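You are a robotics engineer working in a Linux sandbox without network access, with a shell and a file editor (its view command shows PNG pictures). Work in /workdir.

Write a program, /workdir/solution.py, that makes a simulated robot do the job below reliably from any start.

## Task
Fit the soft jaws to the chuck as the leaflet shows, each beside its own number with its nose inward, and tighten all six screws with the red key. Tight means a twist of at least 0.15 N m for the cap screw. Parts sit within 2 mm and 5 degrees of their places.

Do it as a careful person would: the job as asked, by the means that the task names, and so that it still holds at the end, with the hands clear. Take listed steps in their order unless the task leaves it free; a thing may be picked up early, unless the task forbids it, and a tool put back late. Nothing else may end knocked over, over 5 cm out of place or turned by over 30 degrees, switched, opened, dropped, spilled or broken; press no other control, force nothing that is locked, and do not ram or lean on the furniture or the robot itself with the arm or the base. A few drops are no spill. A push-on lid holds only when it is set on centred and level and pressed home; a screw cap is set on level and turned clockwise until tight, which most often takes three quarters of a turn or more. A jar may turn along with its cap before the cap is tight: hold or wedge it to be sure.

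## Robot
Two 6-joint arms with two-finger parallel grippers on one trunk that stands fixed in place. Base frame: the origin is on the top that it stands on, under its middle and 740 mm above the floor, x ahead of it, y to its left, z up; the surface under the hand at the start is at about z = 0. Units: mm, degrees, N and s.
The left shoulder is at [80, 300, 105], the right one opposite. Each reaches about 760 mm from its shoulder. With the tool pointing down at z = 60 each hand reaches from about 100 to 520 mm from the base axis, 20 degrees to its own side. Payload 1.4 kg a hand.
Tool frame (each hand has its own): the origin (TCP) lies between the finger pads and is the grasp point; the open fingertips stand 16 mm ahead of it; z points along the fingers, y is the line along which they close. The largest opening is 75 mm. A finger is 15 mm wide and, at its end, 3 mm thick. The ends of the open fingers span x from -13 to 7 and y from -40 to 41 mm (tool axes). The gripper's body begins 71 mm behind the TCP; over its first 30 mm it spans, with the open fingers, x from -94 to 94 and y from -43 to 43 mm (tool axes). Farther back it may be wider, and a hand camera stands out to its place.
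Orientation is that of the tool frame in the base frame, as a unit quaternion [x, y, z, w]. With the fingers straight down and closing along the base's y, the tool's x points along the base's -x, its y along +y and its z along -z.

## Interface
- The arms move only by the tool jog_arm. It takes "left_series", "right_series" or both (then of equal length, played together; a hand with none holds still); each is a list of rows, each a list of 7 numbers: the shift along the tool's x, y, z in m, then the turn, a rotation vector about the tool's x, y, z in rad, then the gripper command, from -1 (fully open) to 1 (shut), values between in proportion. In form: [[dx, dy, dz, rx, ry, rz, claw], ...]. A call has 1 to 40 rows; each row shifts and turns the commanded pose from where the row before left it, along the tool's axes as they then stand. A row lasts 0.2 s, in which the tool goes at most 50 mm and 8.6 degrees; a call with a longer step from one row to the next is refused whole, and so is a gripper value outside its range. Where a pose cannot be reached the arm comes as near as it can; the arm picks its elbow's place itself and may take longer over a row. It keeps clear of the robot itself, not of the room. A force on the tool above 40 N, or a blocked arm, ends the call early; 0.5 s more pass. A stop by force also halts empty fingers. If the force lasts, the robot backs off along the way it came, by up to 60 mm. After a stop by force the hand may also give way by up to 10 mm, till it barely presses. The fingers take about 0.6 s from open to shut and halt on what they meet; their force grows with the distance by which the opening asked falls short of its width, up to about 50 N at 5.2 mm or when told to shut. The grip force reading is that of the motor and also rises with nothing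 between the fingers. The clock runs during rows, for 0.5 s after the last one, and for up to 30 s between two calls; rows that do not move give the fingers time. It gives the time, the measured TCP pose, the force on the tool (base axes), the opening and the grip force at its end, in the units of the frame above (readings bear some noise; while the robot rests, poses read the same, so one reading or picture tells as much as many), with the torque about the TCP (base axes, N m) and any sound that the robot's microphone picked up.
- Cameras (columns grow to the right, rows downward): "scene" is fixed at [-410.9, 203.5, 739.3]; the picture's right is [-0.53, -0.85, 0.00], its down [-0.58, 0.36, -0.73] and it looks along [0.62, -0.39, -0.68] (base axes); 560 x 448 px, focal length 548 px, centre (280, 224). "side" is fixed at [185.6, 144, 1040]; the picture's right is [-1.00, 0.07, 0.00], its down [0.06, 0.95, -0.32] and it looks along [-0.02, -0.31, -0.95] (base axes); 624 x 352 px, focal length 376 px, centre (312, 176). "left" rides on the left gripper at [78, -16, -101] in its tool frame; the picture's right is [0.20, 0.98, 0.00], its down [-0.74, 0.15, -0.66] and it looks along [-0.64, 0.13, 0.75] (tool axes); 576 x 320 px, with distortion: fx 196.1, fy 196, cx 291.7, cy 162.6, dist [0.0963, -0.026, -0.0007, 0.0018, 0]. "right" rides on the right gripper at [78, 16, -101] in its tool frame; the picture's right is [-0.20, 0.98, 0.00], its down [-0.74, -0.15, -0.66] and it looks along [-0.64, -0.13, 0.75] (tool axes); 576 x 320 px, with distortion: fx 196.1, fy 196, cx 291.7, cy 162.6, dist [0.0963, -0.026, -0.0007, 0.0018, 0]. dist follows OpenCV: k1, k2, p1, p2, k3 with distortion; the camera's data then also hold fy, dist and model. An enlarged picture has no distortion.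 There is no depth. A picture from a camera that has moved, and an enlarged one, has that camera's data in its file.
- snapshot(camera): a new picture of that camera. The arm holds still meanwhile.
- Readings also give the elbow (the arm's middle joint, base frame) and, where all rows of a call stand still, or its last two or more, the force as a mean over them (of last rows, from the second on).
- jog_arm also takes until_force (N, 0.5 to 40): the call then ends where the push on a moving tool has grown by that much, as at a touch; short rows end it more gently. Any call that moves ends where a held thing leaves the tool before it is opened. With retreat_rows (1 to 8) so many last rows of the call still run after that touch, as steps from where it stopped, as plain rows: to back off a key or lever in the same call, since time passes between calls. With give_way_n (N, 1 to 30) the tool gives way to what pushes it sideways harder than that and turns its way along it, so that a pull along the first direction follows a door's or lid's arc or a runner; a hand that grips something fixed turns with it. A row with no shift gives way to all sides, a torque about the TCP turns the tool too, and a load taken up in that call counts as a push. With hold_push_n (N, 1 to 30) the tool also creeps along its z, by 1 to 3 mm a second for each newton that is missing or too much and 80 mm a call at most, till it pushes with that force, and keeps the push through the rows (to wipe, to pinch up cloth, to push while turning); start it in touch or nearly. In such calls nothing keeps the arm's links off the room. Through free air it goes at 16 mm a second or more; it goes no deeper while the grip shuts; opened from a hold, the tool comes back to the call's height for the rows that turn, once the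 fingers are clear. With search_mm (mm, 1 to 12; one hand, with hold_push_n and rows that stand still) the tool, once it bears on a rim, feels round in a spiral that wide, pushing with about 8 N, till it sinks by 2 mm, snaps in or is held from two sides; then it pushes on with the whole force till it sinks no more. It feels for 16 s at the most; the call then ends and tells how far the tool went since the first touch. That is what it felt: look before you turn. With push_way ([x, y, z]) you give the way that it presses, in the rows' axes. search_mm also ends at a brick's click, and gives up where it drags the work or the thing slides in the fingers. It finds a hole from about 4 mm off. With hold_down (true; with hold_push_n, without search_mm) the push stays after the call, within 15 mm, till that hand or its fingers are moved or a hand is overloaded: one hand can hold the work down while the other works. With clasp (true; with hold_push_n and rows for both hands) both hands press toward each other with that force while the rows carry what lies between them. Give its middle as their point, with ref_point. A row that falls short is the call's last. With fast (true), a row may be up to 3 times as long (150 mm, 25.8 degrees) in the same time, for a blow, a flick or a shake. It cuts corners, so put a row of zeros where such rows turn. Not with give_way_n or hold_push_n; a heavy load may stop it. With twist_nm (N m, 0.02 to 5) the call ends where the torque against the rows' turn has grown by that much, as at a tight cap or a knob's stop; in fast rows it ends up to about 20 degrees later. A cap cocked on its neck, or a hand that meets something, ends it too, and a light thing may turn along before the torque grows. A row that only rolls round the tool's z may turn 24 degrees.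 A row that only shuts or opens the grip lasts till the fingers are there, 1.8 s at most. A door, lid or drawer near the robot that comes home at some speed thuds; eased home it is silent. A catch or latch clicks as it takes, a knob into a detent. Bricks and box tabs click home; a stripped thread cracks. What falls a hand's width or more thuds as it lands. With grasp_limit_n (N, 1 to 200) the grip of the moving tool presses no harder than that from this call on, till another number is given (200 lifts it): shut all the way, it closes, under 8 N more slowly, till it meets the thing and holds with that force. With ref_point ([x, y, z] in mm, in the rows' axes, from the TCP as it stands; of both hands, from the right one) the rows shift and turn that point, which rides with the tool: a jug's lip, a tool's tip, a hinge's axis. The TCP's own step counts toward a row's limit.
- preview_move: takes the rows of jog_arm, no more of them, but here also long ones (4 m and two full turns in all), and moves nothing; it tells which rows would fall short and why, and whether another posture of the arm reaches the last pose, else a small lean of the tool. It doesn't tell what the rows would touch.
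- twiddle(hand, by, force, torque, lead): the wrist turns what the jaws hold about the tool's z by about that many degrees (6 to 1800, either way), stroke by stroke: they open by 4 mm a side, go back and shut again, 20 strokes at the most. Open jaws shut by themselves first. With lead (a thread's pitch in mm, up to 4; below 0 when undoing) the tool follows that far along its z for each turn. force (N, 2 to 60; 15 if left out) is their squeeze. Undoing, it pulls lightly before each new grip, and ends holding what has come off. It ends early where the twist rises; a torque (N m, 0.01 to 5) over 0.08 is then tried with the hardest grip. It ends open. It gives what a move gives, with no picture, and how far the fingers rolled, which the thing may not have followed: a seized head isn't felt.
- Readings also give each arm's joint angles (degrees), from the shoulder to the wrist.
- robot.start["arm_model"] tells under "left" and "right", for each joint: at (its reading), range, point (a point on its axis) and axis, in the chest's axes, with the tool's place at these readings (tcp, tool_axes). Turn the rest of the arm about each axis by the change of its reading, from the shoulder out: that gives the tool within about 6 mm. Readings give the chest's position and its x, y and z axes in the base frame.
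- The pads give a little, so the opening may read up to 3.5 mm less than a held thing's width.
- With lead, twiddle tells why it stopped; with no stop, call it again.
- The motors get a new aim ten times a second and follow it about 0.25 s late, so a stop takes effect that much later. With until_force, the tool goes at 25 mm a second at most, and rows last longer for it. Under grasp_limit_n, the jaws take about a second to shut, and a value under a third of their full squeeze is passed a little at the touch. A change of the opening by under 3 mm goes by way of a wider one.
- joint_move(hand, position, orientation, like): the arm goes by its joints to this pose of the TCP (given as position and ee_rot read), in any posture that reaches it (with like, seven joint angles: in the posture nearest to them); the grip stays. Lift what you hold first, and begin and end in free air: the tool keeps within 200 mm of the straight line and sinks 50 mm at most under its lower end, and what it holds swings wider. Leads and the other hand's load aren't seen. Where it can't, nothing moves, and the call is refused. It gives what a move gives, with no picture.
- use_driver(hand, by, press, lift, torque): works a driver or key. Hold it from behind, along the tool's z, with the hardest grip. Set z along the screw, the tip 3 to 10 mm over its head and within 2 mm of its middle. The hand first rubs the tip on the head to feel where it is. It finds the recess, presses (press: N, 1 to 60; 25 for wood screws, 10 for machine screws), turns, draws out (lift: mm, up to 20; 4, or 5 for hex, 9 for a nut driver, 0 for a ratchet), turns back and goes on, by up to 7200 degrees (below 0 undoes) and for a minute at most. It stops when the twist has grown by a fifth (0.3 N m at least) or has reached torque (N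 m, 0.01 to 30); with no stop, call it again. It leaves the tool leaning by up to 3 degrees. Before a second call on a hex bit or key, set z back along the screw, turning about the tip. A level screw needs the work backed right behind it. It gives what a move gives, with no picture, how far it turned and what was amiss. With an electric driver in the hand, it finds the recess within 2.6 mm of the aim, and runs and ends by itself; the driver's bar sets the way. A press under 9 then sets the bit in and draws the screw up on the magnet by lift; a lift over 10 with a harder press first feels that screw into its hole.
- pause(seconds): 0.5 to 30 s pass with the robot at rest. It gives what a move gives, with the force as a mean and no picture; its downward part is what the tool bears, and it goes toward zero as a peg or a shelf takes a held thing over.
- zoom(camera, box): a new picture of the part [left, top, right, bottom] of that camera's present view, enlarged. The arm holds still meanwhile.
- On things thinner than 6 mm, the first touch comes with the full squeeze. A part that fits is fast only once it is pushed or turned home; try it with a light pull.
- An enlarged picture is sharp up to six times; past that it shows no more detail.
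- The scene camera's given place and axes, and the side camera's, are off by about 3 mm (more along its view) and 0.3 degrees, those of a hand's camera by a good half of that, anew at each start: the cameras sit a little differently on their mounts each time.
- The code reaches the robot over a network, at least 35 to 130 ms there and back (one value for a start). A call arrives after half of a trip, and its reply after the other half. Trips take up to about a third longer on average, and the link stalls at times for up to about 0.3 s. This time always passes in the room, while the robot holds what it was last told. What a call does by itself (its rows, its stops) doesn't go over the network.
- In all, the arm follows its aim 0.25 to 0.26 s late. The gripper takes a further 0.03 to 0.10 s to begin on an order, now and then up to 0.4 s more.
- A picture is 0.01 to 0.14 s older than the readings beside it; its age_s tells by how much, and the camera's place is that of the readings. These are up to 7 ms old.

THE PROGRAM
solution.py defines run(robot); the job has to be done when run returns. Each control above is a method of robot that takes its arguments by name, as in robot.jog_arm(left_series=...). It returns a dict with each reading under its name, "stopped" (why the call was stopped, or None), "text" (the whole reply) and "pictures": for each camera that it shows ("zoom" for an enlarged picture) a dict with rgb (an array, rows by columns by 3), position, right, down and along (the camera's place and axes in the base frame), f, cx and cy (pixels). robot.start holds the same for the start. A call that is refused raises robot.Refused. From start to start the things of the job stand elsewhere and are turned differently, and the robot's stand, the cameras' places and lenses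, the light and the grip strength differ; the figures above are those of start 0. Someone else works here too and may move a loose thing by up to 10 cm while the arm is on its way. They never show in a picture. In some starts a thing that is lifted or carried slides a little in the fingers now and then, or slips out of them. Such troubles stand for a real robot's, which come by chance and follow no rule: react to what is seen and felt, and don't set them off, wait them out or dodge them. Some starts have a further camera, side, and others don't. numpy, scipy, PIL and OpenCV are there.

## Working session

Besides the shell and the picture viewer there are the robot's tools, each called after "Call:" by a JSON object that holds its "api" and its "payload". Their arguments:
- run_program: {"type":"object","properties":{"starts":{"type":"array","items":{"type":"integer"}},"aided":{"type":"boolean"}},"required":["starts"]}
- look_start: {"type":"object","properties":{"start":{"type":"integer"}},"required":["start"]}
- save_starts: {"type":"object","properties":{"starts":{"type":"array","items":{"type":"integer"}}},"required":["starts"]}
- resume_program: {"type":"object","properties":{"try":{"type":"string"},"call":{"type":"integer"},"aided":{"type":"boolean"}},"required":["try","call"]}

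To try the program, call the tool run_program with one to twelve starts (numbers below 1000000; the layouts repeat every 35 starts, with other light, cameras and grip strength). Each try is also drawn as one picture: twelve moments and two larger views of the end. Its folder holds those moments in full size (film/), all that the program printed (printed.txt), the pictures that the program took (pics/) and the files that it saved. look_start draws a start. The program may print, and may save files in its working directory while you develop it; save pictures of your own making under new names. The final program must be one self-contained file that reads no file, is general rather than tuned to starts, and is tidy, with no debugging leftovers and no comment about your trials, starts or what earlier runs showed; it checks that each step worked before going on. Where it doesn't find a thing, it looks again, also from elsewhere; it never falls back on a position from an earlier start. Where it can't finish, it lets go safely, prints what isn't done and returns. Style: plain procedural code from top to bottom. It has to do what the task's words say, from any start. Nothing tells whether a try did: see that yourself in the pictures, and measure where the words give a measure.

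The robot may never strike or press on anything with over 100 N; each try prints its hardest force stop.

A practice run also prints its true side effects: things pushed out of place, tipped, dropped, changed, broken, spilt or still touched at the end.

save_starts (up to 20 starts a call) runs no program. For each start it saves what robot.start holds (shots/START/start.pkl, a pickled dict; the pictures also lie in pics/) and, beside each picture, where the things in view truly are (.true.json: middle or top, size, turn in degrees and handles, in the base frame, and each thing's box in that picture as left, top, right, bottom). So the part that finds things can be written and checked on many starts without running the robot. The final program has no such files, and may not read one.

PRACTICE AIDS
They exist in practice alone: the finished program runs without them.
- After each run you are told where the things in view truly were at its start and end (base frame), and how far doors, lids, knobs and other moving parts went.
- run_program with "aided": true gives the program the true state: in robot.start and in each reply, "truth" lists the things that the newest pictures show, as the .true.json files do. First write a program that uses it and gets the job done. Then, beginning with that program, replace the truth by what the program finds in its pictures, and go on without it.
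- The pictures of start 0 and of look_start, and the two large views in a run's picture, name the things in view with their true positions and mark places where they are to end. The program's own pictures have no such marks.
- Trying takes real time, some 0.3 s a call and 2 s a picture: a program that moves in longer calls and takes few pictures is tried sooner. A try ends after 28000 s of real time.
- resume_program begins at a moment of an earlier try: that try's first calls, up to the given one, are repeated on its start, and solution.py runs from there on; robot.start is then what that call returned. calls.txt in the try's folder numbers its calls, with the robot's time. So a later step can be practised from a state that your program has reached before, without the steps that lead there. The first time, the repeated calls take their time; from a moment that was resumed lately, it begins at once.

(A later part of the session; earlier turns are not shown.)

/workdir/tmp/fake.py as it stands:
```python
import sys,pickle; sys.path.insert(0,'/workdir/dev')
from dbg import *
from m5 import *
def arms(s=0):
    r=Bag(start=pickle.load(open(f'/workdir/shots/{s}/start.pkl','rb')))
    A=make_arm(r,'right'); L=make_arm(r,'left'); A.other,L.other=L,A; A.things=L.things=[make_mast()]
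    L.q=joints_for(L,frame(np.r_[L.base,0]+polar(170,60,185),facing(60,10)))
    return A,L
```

```bash
cd /workdir; cat dev/m7.py dev/m8.py solution.py dev/rec.py dev/dbg.py
```

```text
from m6 import *

# ---------------------------------------------------------------- the key

SOCKET, PROUD, PITCH = 4.3, 6.5, 1.25


def check_key(arm):
    return check_grip(arm, 8, (5, 5, 5, 3, 3, 1), (3, 0, 0, 0, 1.5, 1))


def take_key(arm, key):
    """Hold the key deep between the fingers, along its handle, and draw it out. Returns where it stood."""
    yaw, tilt = grid((0, -8, 8, -16, 16), (50, 55, 60, 65, 70))
    R = facing(0 * tilt, tilt)
    holds, turns = frame([-12, 0, 99] - R @ [0, 0, -6], R), frame(R=spin(2, yaw * DEG))
    merits = merit(*rate_stack(arm, key.pose @ turns @ holds, (0, 25, 55), 44, [key]), (8, 10)) - np.abs(tilt - 55) / 60 - np.abs(yaw) / 40
    best = np.argmax(merits)
    if merits[best] < -5:
        raise Trouble("the key is out of reach")
    set_gap(arm, 44)
    travel(arm, shifted(key.pose @ turns[best] @ holds[best] @ frame((0, 0, -50)), 25 * UP))
    picture, found = sight(arm, key, 16)
    dbg("key hover", yaw[best], tilt[best], found.share, found.count, between(key.pose, found.pose) / D6, found.doubt)
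    if found.share < .55:
        lose(arm, key, "isn't where it was seen")
    key.pose = flat(*apply(found.pose, (0, 0, 90)) - 90 * UP, yaw_of(found.pose))
    home = key.pose @ turns[best]
    T = home @ holds[best]
    glide(arm, shifted(T, 8 * UP) @ frame((0, 0, -30)))
    heed(arm, .6)
    glide(arm, T, 5)
    close_on(arm, key, home, (14, 21))
    grasp = true_pose(arm)
    glide(arm, shifted(T, 55 * UP), 5)
    key.outline = make_key(home).outline
    if not check_key(arm):
        raise Trouble("the key didn't come along")
    key.fresh_grip = arm.grip
    return flat(*(grasp @ arm.grip)[:3, 3], yaw_of(home))


def put_key(arm, home):
    key, yaw, foot = arm.held, yaw_of(home), home[:3, 3]
    travel(arm, shifted(home, 50 * UP) @ inverse(arm.grip))
    check_key(arm)
    settle(arm, shifted(home, 41 * UP) @ inverse(arm.grip), arm.grip[:3, 3])
    if not feel_in(arm, foot + 35 * UP, yaw, 4.5):
        steer(arm, straight(arm, foot[2] + 50, yaw))
        raise Trouble("the key doesn't find its holder")
    steer(arm, straight(arm, foot[2] + .5, yaw))
    dbg("key down", tip_of(arm) - foot)
    if tip_of(arm)[2] > foot[2] + 12:
        raise Trouble("the key sticks in its holder")
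    key.outline = make_key(home, 36).outline
    let_go(arm, 44)
    glide(arm, shifted(aimed_pose(arm) @ frame((0, 0, -50)), 25 * UP))


def plan_strokes(arm, head):
    """The yaws between which the arm can turn the key on this screw; they lie a multiple of 60 degrees apart."""
    turns, skip = np.arange(-80, 81, 2.5), of_kind(arm, "jaw", "screw")
    poses = frame(head, spin(2, (bearing_of(arm, head) + turns) * DEG))
    plain, leaning = (merit(*rate_stack(arm, poses @ frame(R=spin(1, lean * DEG)) @ inverse(arm.grip), heights, arm.gap, skip)) for lean, heights in ((0, (-10, 8)), (8, (4,))))
    for n in (48, 24):
        merits = [min(plain[i - n:i + 2].min(), leaning[i]) - abs(turns[i] - 1.25 * n) / 200 for i in range(n, len(turns) - 1)]
        if max(merits) > -5:
            start = bearing_of(arm, head) + turns[n + np.argmax(merits)]
            return start, start - 2.5 * n
    raise Trouble("there is no room to turn the key")


def twist_on(arm):
    """The torque that the key's tip meets."""
    force, moment = (np.array(arm.reading[arm.hand + name], float) for name in ("_ft_force", "_moment"))
    return (moment + np.cross((true_pose(arm)[:3, 3] - tip_of(arm)) / 1000, force))[2]


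def rock(place, yaw):
    return [station(place + polar(r, 90 * i), yaw + a, 12) for i, (a, r) in enumerate(zip((4, 4, -5, -5, 0), (1, 1, 1, 1, 0)))]


def is_caught(arm, yaw):
    """A tip that sits in the socket can't be swept to either side."""
    tip, ends = tip_of(arm), []
    for side in (90, -90):
        steer(arm, [station(tip + polar(4.5, yaw + side), yaw)] * 2)
        ends.append(tip_of(arm))
    dbg("      hold", (ends[0] - ends[1]).round(1), np.linalg.norm(ends[0] - ends[1]).round(1))
    return np.linalg.norm(ends[0] - ends[1]) < 4.3


def drag_in(arm, head, yaw):
    """Drag the leaning tip over the head till its edge catches, then rock it upright and round till it drops."""
    way = polar(1, yaw)
    steer(arm, straight(arm, head[2] + 5, held_yaw(arm, yaw)) + swing(head + 5 * UP, held_yaw(arm, yaw), yaw, 8)
          + [station(head - 2 * way + z * UP, yaw, 0, lean) for z, lean in ((5, 4), (4, 8), (3, 8))])
    heed(arm, .5)
    cone = [station(head + polar(2, yaw + a), yaw, 9, lean * np.cos(a * DEG), -lean * np.sin(a * DEG)) for a, lean in zip(range(0, 480, 60), np.linspace(7, 0, 8))]
    steer(arm, [station(head + x * way, yaw, push, 8) for x, push in ((-2, 3), (-2, 9), (0, 9), (2, 9), (4, 9), (4, 9))] + cone + rock(head, yaw))
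    for turned in (0, 33):
        if tip_of(arm)[2] > head[2] - 2.7:
            if not steer(arm, [station(head + polar(1, 90 * i), yaw - turned - 5.5 * i, 12) for i in range(7)], twist_nm=.25):
                steer(arm, rock(head, yaw - turned - 33))


def find_socket(arm, head, yaw, known):
    """Set the key into the screw whose head is about there; known tells that the key has just been in it."""
    spots = [(0, 0), (0, 0), (1, 2), (1, -2), (2, 0)] if known else [(0, 0), (0, 2.5), (0, -2.5), (3.5, 0), (-3.5, 0), (3, 3.5), (3, -3.5)]
    for ahead, aside in spots:
        drag_in(arm, head + polar(ahead, yaw) + polar(aside, yaw + 90), yaw)
        miss = tip_of(arm) - head
        off, deep = np.hypot(*miss[:2]), abs(miss[2] + SOCKET) < (1.8 if known else 2.2)
        dbg("   entry", ahead, aside, spin(2, -yaw * DEG) @ miss, round(held_yaw(arm, yaw) - yaw))
        if deep and (known and off < 3 or off < (5 if known else 8) and is_caught(arm, held_yaw(arm, yaw))):
            return
    steer(arm, straight(arm, head[2] + 15, held_yaw(arm, yaw)))
    raise Trouble("the key doesn't find a screw's socket")


def wring(arm, yaw, end):
    """Turn on by a little at a time, till the twist is well past what is asked."""
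    tip = tip_of(arm)
    for more in (3, 6, 9, 12):
        if yaw - more > end - 4:
            steer(arm, [station(tip, yaw - more, 8)] * 2)
            dbg("   wring", more, round(twist_on(arm), 2))
            if more > 3 and twist_on(arm) > .34:
                steer(arm, [station(tip, held_yaw(arm, yaw) + 4)] * 2)
                return True
    return False


def tighten(arm, hole):
    """Turn one screw down in strokes till it is tight."""
    top = hole.jaw.pose @ frame((0, 0, 30))
    nose, place = apply(top, (27, 0, 0)) + arm.key_miss, apply(top, (hole.x, 0, 0)) + arm.key_miss
    start, end = plan_strokes(arm, place + PROUD * UP)
    travel(arm, flat(*nose + 22 * UP, start) @ inverse(arm.grip))
    check_key(arm)
    steer(arm, [station(nose + z * UP, start, push) for z, push in ((15, 0), (10, 0), (6, 0), (3, 1), (1, 4), (0, 9), (0, 9))])
    level = tip_of(arm)[2]
    dbg("strokes", start - bearing_of(arm, place), end - bearing_of(arm, place), "touch", tip_of(arm) - nose)
    steer(arm, straight(arm, level + 13, start) + [station([*(nose + (place - nose) * s)[:2], level + 13], start) for s in (.25, .5, .75, 1)])
    if abs(level - nose[2]) > 8:
        raise Trouble("the key doesn't meet the jaw")
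    head, yaw = np.r_[place[:2], level + PROUD - min(hole.turned * PITCH / 360, 5)], start
    for stroke in range(int(2400 / (start - end))):
        find_socket(arm, head, yaw, stroke > 0)
        first, before = held_yaw(arm, yaw), tip_of(arm)
        head += (before + SOCKET * UP - head) * ([.6, .6, .5] if stroke else [1, 1, .7])
        stop = steer(arm, swing(before, first, end, 7.5, 12), twist_nm=.25)
        last, after = held_yaw(arm, yaw), tip_of(arm)
        hole.turned += yaw - last if first - last > 20 else 0
        dbg("   stroke", round(hole.turned), after - place, round(after[2] - level, 1), round(last - end), round(twist_on(arm), 2), stop)
        if stop and wring(arm, last, end):
            hole.tight, arm.key_miss = True, arm.key_miss + .5 * (head - place) * [1, 1, 0]
            steer(arm, straight(arm, level + 20, held_yaw(arm, yaw)))
            return
        if not stop and first - last > 50:
            R0, R1 = spin(2, first * DEG)[:2, :2], spin(2, last * DEG)[:2, :2]
            creep = np.clip(np.linalg.solve(R0 - R1, (after - before)[:2]) * (first - last) / 240, -1.5, 1.5)
            arm.grip = arm.grip @ frame((0, 0, 170)) @ frame(R=turn([creep[1] / 170, -creep[0] / 170, 0])) @ frame((0, 0, -170))
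            head += np.r_[R0 @ creep, -.2]
        yaw = last + 60 * ((start - last + 3) // 60)
    steer(arm, straight(arm, level + 20, held_yaw(arm, yaw)))
    raise Trouble("a screw doesn't get tight")
from m7 import *

# ---------------------------------------------------------------- the jaws


def jaw_grips():
    """Poses of a jaw in the tool's frame: held by its sides, nose out or in, the hand tilted or not."""
    yaw, tilt = grid((0, 180), (0, 8, -8, 16, -16, 24, 32, 40))
    return inverse(frame((4, 0, 24), facing(yaw, tilt))), np.abs(tilt) / 100


def rate_jaw_grips(arm, jaw, poses, grips):
    """The merit of each grip at each of these poses of the jaw."""
    tools = (poses[:, None] @ inverse(grips)).reshape(-1, 4, 4)
    return merit(*rate_stack(arm, tools, (0, 45), 46, [jaw])).reshape(len(poses), -1)


def find_jaws(right):
    left, chuck = right.other, of_kind(right, "chuck")[0]
    heading = bearing_of(right, right.hints["jaw"]) if "jaw" in right.hints else bearing_of(right, chuck.pose[:3, 3]) + 45
    if not survey(right, heading, spot_jaws, 7):
        park(right)
        survey(left, -100, spot_jaws, 6)
        park(left)
    if len(of_kind(right, "jaw")) < 3 and not survey(right, heading - 60, spot_jaws, 12):
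        raise Trouble("a jaw isn't found")


def take_jaw(arm, jaw, grip):
    travel(arm, shifted(jaw.pose @ inverse(grip), 50 * UP))
    set_gap(arm, 46)
    picture = view(arm, box_about(middle_of(jaw), 50, -15, 15), 4)
    found = locate(picture, jaw, [jaw.pose @ flat(0, 0, 0, yaw) for yaw in (-10, 0, 10)], 25, (20, 20, 8, 3, 3, 8))
    dbg("jaw hover", round(found.share, 2), found.count, between(jaw.pose, found.pose) / D6)
    if found.share < .62 or found.count < 45:
        lose(arm, jaw, "isn't where it was seen")
    jaw.pose = flat(*apply(found.pose, 24 * UP) - 24 * UP, yaw_of(found.pose))
    T = jaw.pose @ inverse(grip)
    if merit(*rate_stack(arm, T[None], (0, 20), 40, [jaw]))[0] < 0:
        raise Trouble("the jaw can't be gripped that way")
    glide(arm, shifted(T, 28 * UP))
    heed(arm, .6)
    glide(arm, shifted(T, 8 * UP), 6)
    glide(arm, T, 3)
    close_on(arm, jaw, jaw.pose, (22, 29))
    glide(arm, shifted(T, 45 * UP))
    check_jaw(arm)


def check_jaw(arm):
    return check_grip(arm, 5, (3, 3, 3, 3, 5, 3)) or check_grip(arm, 14, (10, 3, 10, 3, 20, 3))


def set_down(arm, pose):
    """Stand the held jaw on the table."""
    jaw, foot, yaw = arm.held, pose[:3, 3], yaw_of(pose)
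    travel(arm, shifted(pose, 35 * UP) @ inverse(arm.grip))
    check_jaw(arm)
    steer(arm, [station(foot + z * UP, yaw, push) for z, push in ((30, 0), (24, 0), (18, 0), (13, 0), (9, 0), (6, 0), (3, 0), (1, 1), (0, 3), (-1, 5), (-2, 6))])
    dbg("set down", tip_of(arm) - foot)
    steer(arm, [station(tip_of(arm), yaw)])
    let_go(arm, 46)
    glide(arm, shifted(aimed_pose(arm), 45 * UP))


def shift_jaw(arm, right, jaw, seat):
    """Move a jaw to a place from which the right hand can take it to its seat, or at least take it."""
    grips, awkward = jaw_grips()
    here, there = rate_jaw_grips(arm, jaw, jaw.pose[None], grips)[0] - awkward, rate_jaw_grips(right, jaw, seat[None], grips)[0]
    if here.max() < 0:
        raise Trouble("a jaw is out of reach")
    x, y = grid(range(120, 341, 44), range(-160, 161, 40))
    spots, others = np.c_[x, y, 0 * x], [t for t in arm.things if t is not jaw]
    spots = spots[distance(spots + 15 * UP, others) > 62]
    best = (0., None, None)
    for spot in spots[np.argsort(np.linalg.norm(spots - (jaw.pose[:3, 3] + (200, -20, 0)) / 2, axis=1))][:14]:
        poses = frame(spot, spin(2, np.arange(0, 360, 20) * DEG))
        put = np.minimum(rate_jaw_grips(arm, jaw, poses, grips[here > 0]), here[here > 0])
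        again = rate_jaw_grips(right, jaw, poses, grips)
        merits = np.minimum(put.max(1), again.max(1)) + np.maximum(np.minimum(again, there).max(1), 0)
        k = np.argmax(merits)
        if merits[k] > best[0]:
            best = merits[k], poses[k], grips[here > 0][np.argmax(put[k])]
        if best[0] > 3:
            break
    dbg("shift", arm.hand, best[0], None if best[1] is None else (best[1][:3, 3], yaw_of(best[1])))
    if best[1] is None:
        raise Trouble("there is no place to turn a jaw round")
    take_jaw(arm, jaw, best[2])
    set_down(arm, best[1])


def seat_jaw(arm, chuck):
    """Lower the held jaw on to its tongue, and see that it sits."""
    jaw = arm.held
    travel(arm, shifted(seat_of(chuck, jaw.number), 25 * UP) @ inverse(arm.grip))
    check_jaw(arm)
    jaw.pose = held_pose(arm)
    picture, found = sight(arm, chuck, 5, of_kind(arm, "jaw"))
    dbg("chuck", round(found.share, 2), found.count, between(chuck.pose, found.pose) / D6)
    seat = seat_of(found if found.share > .6 and found.count > 50 else chuck, jaw.number)
    place, yaw = seat[:3, 3], yaw_of(seat)
    steer(arm, [station(place + z * UP, yaw) for z in (20, 14, 9)])
    settle(arm, flat(*place + 8 * UP, yaw) @ inverse(arm.grip), arm.grip[:3, 3])
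    steer(arm, [station(place + z * UP, yaw, push) for z, push in ((6, 0), (4, 0), (2, 0), (0, 1), (0, 4), (0, 7), (0, 7))])
    dbg("   down", between(seat, held_pose(arm)) / D6)
    for k in range(4):
        phase = 30 * np.arange(12 * k + 1, 12 * k + 13)
        steer(arm, [station(place + polar((1.5 + k) * np.sin(a * DEG), yaw + a / 2.6), yaw + (1 + k) * np.sin(1.5 * a * DEG), 8) for a in phase])
        dbg("   rubbed", between(seat, held_pose(arm)) / D6)
        if tip_of(arm)[2] < place[2] + 1.2:
            break
    steer(arm, [station(tip_of(arm), yaw, 1)])
    let_go(arm, 42)
    glide(arm, shifted(aimed_pose(arm), 35 * UP))
    on_jaw, on_chuck = sight(arm, jaw, 5)[1], sight(arm, chuck, 5, of_kind(arm, "jaw"))[1]
    miss = between(seat_of(on_chuck, jaw.number), on_jaw.pose) / [1, 1, 1, DEG, DEG, DEG]
    dbg("seated", round(on_jaw.share, 2), round(on_chuck.share, 2), miss)
    if on_jaw.share < .55:
        lose(arm, jaw, "isn't seen on its seat")
    if (np.abs(miss) > (2, 1.5, 2, 3, 3, 3)).any():
        jaw.pose = on_jaw.pose
        raise Trouble("a jaw doesn't sit")
    jaw.pose, jaw.placed = seat_of(chuck, jaw.number), True


def fit_a_jaw(right, chuck):
    """Bring one jaw a step nearer to its seat."""
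    if not right.held:
        if len(of_kind(right, "jaw")) < 3:
            find_jaws(right)
        grips, awkward = jaw_grips()
        loose = [jaw for jaw in of_kind(right, "jaw") if not jaw.placed]
        merits = np.array([rate_jaw_grips(right, jaw, np.array([jaw.pose, seat_of(chuck, jaw.number)]), grips) - awkward for jaw in loose])
        both, pick = merits.min(1), merits[:, 0].max(1)
        dbg("jaw merits", [j.number for j in loose], both.max(1), pick)
        jaw = loose[np.argmax(np.maximum(both.max(1), pick - 5))]
        if pick.max() < 0:
            return fetch_jaw(right.other, jaw, seat_of(chuck, jaw.number))
        if both.max() < 0:
            return shift_jaw(right, right, jaw, seat_of(chuck, jaw.number))
        take_jaw(right, jaw, grips[np.argmax(both[np.argmax(both.max(1))])])
    seat_jaw(right, chuck)


def fetch_jaw(left, jaw, seat):
    """The left hand brings over a jaw that the right one can't take."""
    park(left.other)
    if len(left.samples) < 3:
        survey(left, bearing_of(left, jaw.pose[:3, 3]), lambda *_: True, 1)
        picture, found = sight(left, jaw, 45)
        dbg("left sight", found.share, found.count, between(jaw.pose, found.pose) / D6)
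        if found.share > .55:
            note_sighting(left, picture, found)
            calibrate(left, jaw, 0)
        calibrate_on(left, jaw, 0, (20, 0, 95), 6)
    try:
        shift_jaw(left, left.other, jaw, seat)
    finally:
        if left.held:
            set_down(left, flat(*tip_of(left)[:2], 0, yaw_of(held_pose(left))))
        park(left)
import sys,pickle,time; sys.path.insert(0,'/workdir/dev')
from m8 import *
from rec import *
import m5
def run(robot):
    robot=Counted(robot); t0=time.time(); c0=time.process_time()
    def T(s): print('== %s at %.0f s cpu %.0f'%(s,time.time()-t0,time.process_time()-c0))
    A=make_arm(robot,'right'); L=make_arm(robot,'left'); A.other,L.other=L,A; A.things=L.things=[make_mast()]; A.hints=L.hints={}
    wide=[]; w=m5.wide_view
    def wv(arm):
        p=w(arm); q=copy.copy(p); q.blurs={}; wide.append(q); return p
    m5.wide_view=wv
    try:
        chuck=find_chuck(A); T('chuck'); park(L); b=bearing_of(A,chuck.pose[:3,3])
        print(survey(A,b-25,spot_tools,8)); T('tools')
        print(survey(A,b-25,spot_screws,8)); T('screws')
        A.floor=L.floor=60
        save('survey',robot,[A,L],chuck=chuck)
        for n in range(10):
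            if sum(j.placed for j in of_kind(A,'jaw'))==3: break
            try: fit_a_jaw(A,chuck)
            except Trouble as e: print('TROUBLE',e)
            T('jaw step')
        save('jaws',robot,[A,L],chuck=chuck)
    except Trouble as e: print('TROUBLE',e)
    finally: dump(); pickle.dump(wide,open('wide.pkl','wb'))
"""Development helpers: call counting, checkpoints."""
import pickle, numpy as np, time
np.set_printoptions(precision=2,suppress=True,linewidth=200)
class Counted:
    def __init__(s,robot,n=0): s.r=robot; s.n=n; s.start=robot.start; s.Refused=robot.Refused
    def __getattr__(s,name):
        f=getattr(s.r,name)
        def g(**k):
            out=f(**k); s.n+=1; s.last=out
            if out.get('sound') or 'sound' in out['text'] or 'heard' in out['text']: print('  [call %d] SOUND'%s.n,[l for l in out['text'].split('\n') if 'sound' in l or 'heard' in l])
            return out
        return g
def save(name,robot,arms,**state):
    for a in arms: a.robot=None; a.reading={k:v for k,v in a.reading.items() if k!='pictures'}
    pickle.dump((robot.n,arms,state),open(name+'.pkl','wb')); print('CHECKPOINT',name,'call',robot.n)
    for a in arms: a.robot=robot
def load(path,robot):
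    n,arms,state=pickle.load(open(path,'rb')); r=Counted(robot,n)
    for a in arms:
        a.robot=r
        if hasattr(a,'trim'): a.aim=a.aim-a.trim; a.lift=0.; del a.trim
    return r,arms,state
import m1,m3,m5,copy,atexit
LOG=[]
_fit=m3.fit
def record(tag,pic,thing,pose,**more):
    p=copy.copy(pic); p.blurs={}; LOG.append(dict(tag=tag,pic=p,outline=thing.outline,pose=pose.copy(),**more))
def dump(): pickle.dump(LOG,open('log.pkl','wb'))
_locate=m5.locate
def locate(picture,thing,poses,*a,**k):
    f=_locate(picture,thing,poses,*a,**k); record(thing.kind,picture,thing,f.pose,prior=poses[0].copy(),share=f.share); return f
import sys
for n,m in list(sys.modules.items()):
    if n[0]=='m' and n[1:].isdigit() and hasattr(m,'locate'): m.locate=locate
import sys; sys.path.insert(0,'/workdir/tmp')
from m2 import *
from mont import mont
import pickle
np.set_printoptions(precision=2,suppress=True,linewidth=200)
def draw(pic,items=(),s=1,text='',hid=True,gamma=1):
    im=cv2.resize(pic.rgb[...,::-1],None,fx=s,fy=s,interpolation=cv2.INTER_CUBIC)
    if gamma!=1: im=(255*(im/255.)**gamma).astype('u1')
    if hid:
        cs,_=cv2.findContours(cv2.resize(pic.hidden,None,fx=s,fy=s,interpolation=cv2.INTER_NEAREST),cv2.RETR_LIST,cv2.CHAIN_APPROX_SIMPLE); cv2.drawContours(im,cs,-1,(255,0,255),1)
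    for k,(T,M) in enumerate(items):
        for a in lay_outline(pic,T,M)[2]: cv2.circle(im,(int(((a[0]+.5)*s-.5)*16),int(((a[1]+.5)*s-.5)*16)),12,[(0,255,0),(0,255,255),(255,255,0),(0,128,255)][k%4],-1,cv2.LINE_AA,4)
    if text: cv2.putText(im,text,(4,16),0,0.5,(0,255,255),1)
    return im
def bundle(views,maker,par,free,rounds=4,reaches=(5,2.5,2.5),spread=(20,)*6,weak=1.2):
    par=dict(par)
    def get(p,v,pic):
        M=maker(**p,**(v[2] if len(v)>2 else {})); return M(inverse(inverse(pic.pose)@v[1])[:3,3]) if callable(M) else M
    priors=[v[1].copy() for v in views]
    for rd in range(rounds):
        H=np.eye(len(free))*1; b=np.zeros(len(free)); gg=[]
        for v,pr in zip(views,priors):
            f=fit(v[0],pr,maker(**par,**(v[2] if len(v)>2 else {})),spread,start=v[1],reaches=reaches,weak=weak); T=v[1]=f.pose; gg.append(f.share)
            if not f.found: continue
            Js=[];Jp=[];R=[];Wt=[]
            for pic,P,q,n,w,idx in f.found:
                M=get(par,v,pic); Ms=[get({**par,k:par[k]+.01},v,pic) for k in free]
                r,J=edge_slopes(pic,T,M[idx,:3],q,n)
                Jp.append(J); Js.append(np.array([((m[idx,:3]-M[idx,:3])*J[:,:3]).sum(1)/.01 for m in Ms]).T); R.append(r); Wt.append(w/(1+(r/1.5)**2)**2)
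            Js,Jp,R,Wt=np.vstack(Js),np.vstack(Jp),np.concatenate(R),np.concatenate(Wt)
            tr=np.diag(1/np.r_[spread[:3],np.array(spread[3:])*DEG]**2)
            A=np.linalg.inv(Jp.T@(Jp*Wt[:,None])+tr); B=Js.T@(Jp*Wt[:,None])
            H+=Js.T@(Js*Wt[:,None])-B@A@B.T; b+=Js.T@(Wt*R)-B@A@(Jp.T@(Wt*R)-tr@between(pr,T))
        for k,x in zip(free,np.linalg.solve(H,b)): par[k]+=x
    print('share',np.array(gg),{k:round(float(par[k]),2) for k in free})
    print('sd',np.sqrt(np.diag(np.linalg.inv(H))).round(2))
    return par
```

```bash
cd /workdir; cat runs/029_start36/printed.txt | cut -c1-220; ls runs/029_start36; cat tmp/tab.py; cat tmp/lg.py
```

```text
leaflet [527.53 200.23] -41.99999999999999
cal 0.9 217 [ 2.23 -0.63  4.48] [ 56.09   3.75 102.99  73.46  48.95  85.71]
cal 0.99 198 [-1.19  0.05 -1.57] [45.58 19.11 76.92 82.72 31.59 35.57]
cal 0.98 193 [ 1.51  1.9  -0.3 ] [ 50.35   0.42 102.18  62.35  19.6  -41.26]
cal 0.9 214 [-0.17  1.9  -0.2 ] [ 50.   -23.32 127.32  41.88  37.84  38.61]
cal 0.88 200 [-1.34  0.68 -1.21] [ 22.22 -38.63 139.1   28.55  -4.19   4.94]
cal 0.92 203 [-0.58  0.51 -1.29] [  7.17 -12.79 114.6   51.16 -31.99 -32.55]
cal 0.94 224 [-0.38  1.48 -1.04] [   4.24    7.15   93.83   84.08  -41.1  -111.13]
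cal 0.93 174 [-0.46  2.31 -1.28] [  6.24  20.85  75.87  84.71 -15.87  38.52]
cal 0.92 164 [-0.    0.78 -0.72] [ 16.41 -19.8  119.65  57.11   1.22  92.14]
calibrated 1.166130880296729 [-0.   -0.15  0.1  -1.94  0.21  1.54] [-0.    0.03  0.1   0.09 -0.09  0.  ] [ 2.51  1.11 -3.77 -0.07 -0.16 -0.29] [ 356.35 -144.09   55.5 ] 45.19225888695865
leaflet [522.04 207.3 ] -41.99999999999999
== chuck at 40 s cpu 7
lookout right [ 374.64 -284.89  195.  ] spot_tools
key? [ 643.   -358.05  110.  ] 0.83 0.94 101 [ 664.2  -369.22    4.69] -45
block? [ 480.42 -269.48   20.  ] 0.51 0.36 35 [ 475.86 -304.22    1.14] 49
lookout right [ 351.54 -419.28  195.  ] spot_tools
block? [ 509.22 -340.85   20.  ] 0.57 0.75 62 [ 508.57 -304.78   -5.71] 136
True
== tools at 50 s cpu 8
lookout right [ 374.64 -284.89  195.  ] spot_screws
screw? [ 383.32 -402.97   20.  ] score 0.93 share 0.98 n 53 dark 0.30 tilt 0 sunk 0 [ 376.52 -395.61   16.19]
screw? [ 448.47 -467.46   20.  ] score 0.93 share 1.00 n 56 dark 0.41 tilt 0 sunk 0 [ 439.57 -459.59   16.16]
screw? [ 541.61 -285.17   20.  ] score 0.91 share 0.95 n 38 dark 0.28 tilt 0 sunk 14 [ 524.17 -284.96   22.4 ]
screw? [ 468.93 -152.05   20.  ] score 0.73 share 0.33 n 19 dark 0.75 tilt 84 sunk 0 [ 469.06 -162.75   11.26]
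screw? [ 440.72 -239.66   20.  ] score 0.93 share 0.94 n 51 dark 0.51 tilt 0 sunk 0 [ 431.81 -241.42   15.77]
screw? [ 452.88 -315.24   20.  ] score 0.87 share 0.92 n 55 dark 0.34 tilt 35 sunk 0 [ 444.2  -320.96   14.63]
screw? [ 435.7  -721.81   20.  ] score 0.12 share 0.00 n 0 dark 1.01 tilt 0 sunk 0 [ 431.26 -713.27   17.5 ]
screw? [ 661.18 -210.93   20.  ] score 0.94 share 0.83 n 48 dark 0.52 tilt 1 sunk 0 [ 648.49 -211.96   17.34]
True
== screws at 58 s cpu 11
CHECKPOINT survey call 54
lookout right [153.42   0.83 195.  ] spot_jaws
jaw? 1 [174.14 126.24  22.  ] 0.88 0.91 115 [186.15 128.73   6.59] -73
jaw? 2 [287.38  14.47  22.  ] 0.85 0.92 116 [294.64  28.79   2.87] -47
lookout right [271.8  -66.84 195.  ] spot_jaws
lookout right [ 350.5  -178.19  195.  ] spot_jaws
lookout right [ 374.76 -312.37  195.  ] spot_jaws
lookout right [ 340.04 -444.24  195.  ] spot_jaws
lookout right [ 252.84 -549.07  195.  ] spot_jaws
lookout right [ 129.51 -607.23  195.  ] spot_jaws
lookout left [141.53  -4.27 195.  ] spot_jaws
jaw? 0 [196.02 -76.89  22.  ] 0.86 0.9 135 [191.13 -64.05   2.18] -5
jaw merits [1, 2, 0] [-9.    1.54  1.  ] [1.84 1.96 1.77]
jaw hover 0.88 84 [-0.22 -0.36 -0.18  0.46 -0.73  0.27]
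grasp jaw 25.7 52.7
in hand 0.92 56 [-0.46 -0.12 -0.42  0.01  0.52  0.18] [0.36 0.3  0.28 0.62 0.36 0.23] gap 25.7
in hand 0.93 57 [ 0.19 -0.17  0.24 -0.2  -0.04  0.29] [0.38 0.31 0.28 0.63 0.4  0.25] gap 25.7
chuck 0.9 123 [ 0.37 -0.61 -0.43  0.03  0.47  0.01]
   down [-0.78 -0.13 -1.   -0.54 -0.07  0.09]
   rubbed [-0.66  0.17 -0.87 -0.24 -0.27  0.19]
seated 0.93 0.9 [ 0.16 -0.3  -0.46 -0.05 -1.26 -0.06]
== jaw step at 118 s cpu 12
jaw merits [1, 0] [-9.  1.] [1.84 1.77]
jaw hover 0.89 85 [ 5.8  -2.97  1.06 -2.91 -1.3   2.32]
TROUBLE the jaw can't be gripped that way
== jaw step at 123 s cpu 13
jaw merits [1, 0] [-9. -9.] [1.84 1.79]
shift right 3.3906050061976107 (array([208.,  40.,   0.]), np.float64(-19.999999999999993))
jaw hover 0.91 86 [-2.38 -1.55 -0.62  0.22  0.27  0.83]
grasp jaw 25.7 53.1
in hand 0.94 61 [-0.33 -0.87 -0.01  0.08  0.69 -0.77] [0.24 0.2  0.18 0.35 0.22 0.24] gap 25.7
in hand 0.88 59 [-0.06 -0.02 -0.08 -0.21 -0.08  0.07] [0.29 0.21 0.21 0.38 0.24 0.21] gap 25.7
set down [-0.31  0.65  3.21]
== jaw step at 140 s cpu 13
jaw merits [1, 0] [ 1.92 -9.  ] [2.   1.79]
jaw hover 0.9 104 [-0.78 -0.22 -2.18  0.5   0.39  4.44]
grasp jaw 25.9 53.0
in hand 0.84 71 [ 0.27  0.72 -0.61  0.4   0.45 -0.02] [0.21 0.21 0.19 0.4  0.16 0.21] gap 25.9
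in hand 0.84 70 [-0.06  0.09 -0.01  0.18  0.11  0.1 ] [0.21 0.22 0.19 0.41 0.17 0.22] gap 25.9
chuck 1.0 125 [ 0.44  0.09  0.41  0.38 -0.1   0.08]
   down [-0.19  0.28 -0.94 -0.05 -0.39  0.16]
   rubbed [-0.91  1.03 -0.86 -0.08 -0.17  0.28]
seated 0.87 1.0 [-0.63  0.47 -0.03 -0.1  -0.01  0.06]
== jaw step at 173 s cpu 13
jaw merits [0] [-9.] [1.79]
shift right 3.3973975662087534 (array([208., -40.,   0.]), np.float64(-80.00000000000003))
jaw hover 0.87 83 [-1.1   1.55 -1.29  1.29  0.69  0.26]
grasp jaw 25.7 52.9
in hand 0.88 53 [-0.08 -0.66 -0.02  0.5   0.07 -0.23] [0.33 0.33 0.27 0.64 0.48 0.26] gap 25.7
in hand 0.89 55 [ 0.26  0.31  0.24  0.73 -0.12 -0.16] [0.3  0.35 0.25 0.64 0.44 0.32] gap 25.7
set down [1.61 1.9  1.58]
== jaw step at 196 s cpu 14
jaw merits [0] [1.82] [2.]
jaw hover 0.89 88 [-1.18  0.17 -1.17 -0.46  0.31 -0.05]
grasp jaw 25.9 52.5
in hand 0.93 64 [-1.02 -1.36 -0.36 -0.4   0.53  0.09] [0.28 0.2  0.18 0.33 0.19 0.24] gap 25.9
in hand 0.94 65 [ 0.2  -0.04  0.17  0.04 -0.06 -0.04] [0.32 0.21 0.19 0.4  0.22 0.23] gap 25.9
chuck 1.0 86 [-0.13  0.42 -0.5   0.3  -0.54 -0.16]
   down [ 0.58 -0.02 -0.24  0.15 -0.71  0.11]
   rubbed [ 0.64  0.16 -0.23  0.05 -0.67  0.12]
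seated 0.96 1.0 [ 1.18 -0.09 -0.24 -0.02 -0.72 -0.03]
== jaw step at 227 s cpu 14
CHECKPOINT jaws call 177
calls.txt
film
film.png
jaws.pkl
log.pkl
pics
printed.txt
solution.py
survey.pkl
wide.pkl
import pickle, numpy as np, json, glob
for s in range(35):
    d=pickle.load(open(f'shots/{s}/start.pkl','rb'))
    T={}
    for f in glob.glob(f'shots/{s}/pics/*.true.json'):
        for t in json.load(open(f))['things']:
            T[(t['name'],tuple(t['centre']))]=t
    print(s,'L',d['left_position'],'R',d['right_position'], d['chest position'])
    by={}
    for (n,c),t in T.items(): by.setdefault(n,[]).append('(%d,%d,%d|%d%s)'%(*c,t['yaw'],'' if t['tilt']==0 else ' t%d'%t['tilt']))
    print('   ',' ; '.join(n[:9]+' '+''.join(v) for n,v in sorted(by.items())))
from fake import *
import sys
LOG=pickle.load(open(sys.argv[1]+'/log.pkl','rb'))
sel=eval('LOG'+sys.argv[2]) if len(sys.argv)>2 else LOG
cols=int(sys.argv[3]) if len(sys.argv)>3 else 3
ims=[draw(e['pic'],[(e['pose'],e['outline'])],text='%d %s %.2f'%([id(x) for x in LOG].index(id(e)),e['tag'],e.get('share',0)),gamma=.7) for e in sel]
mont(ims,'tmp/a.jpg',cols,min(576,1900//cols))
```

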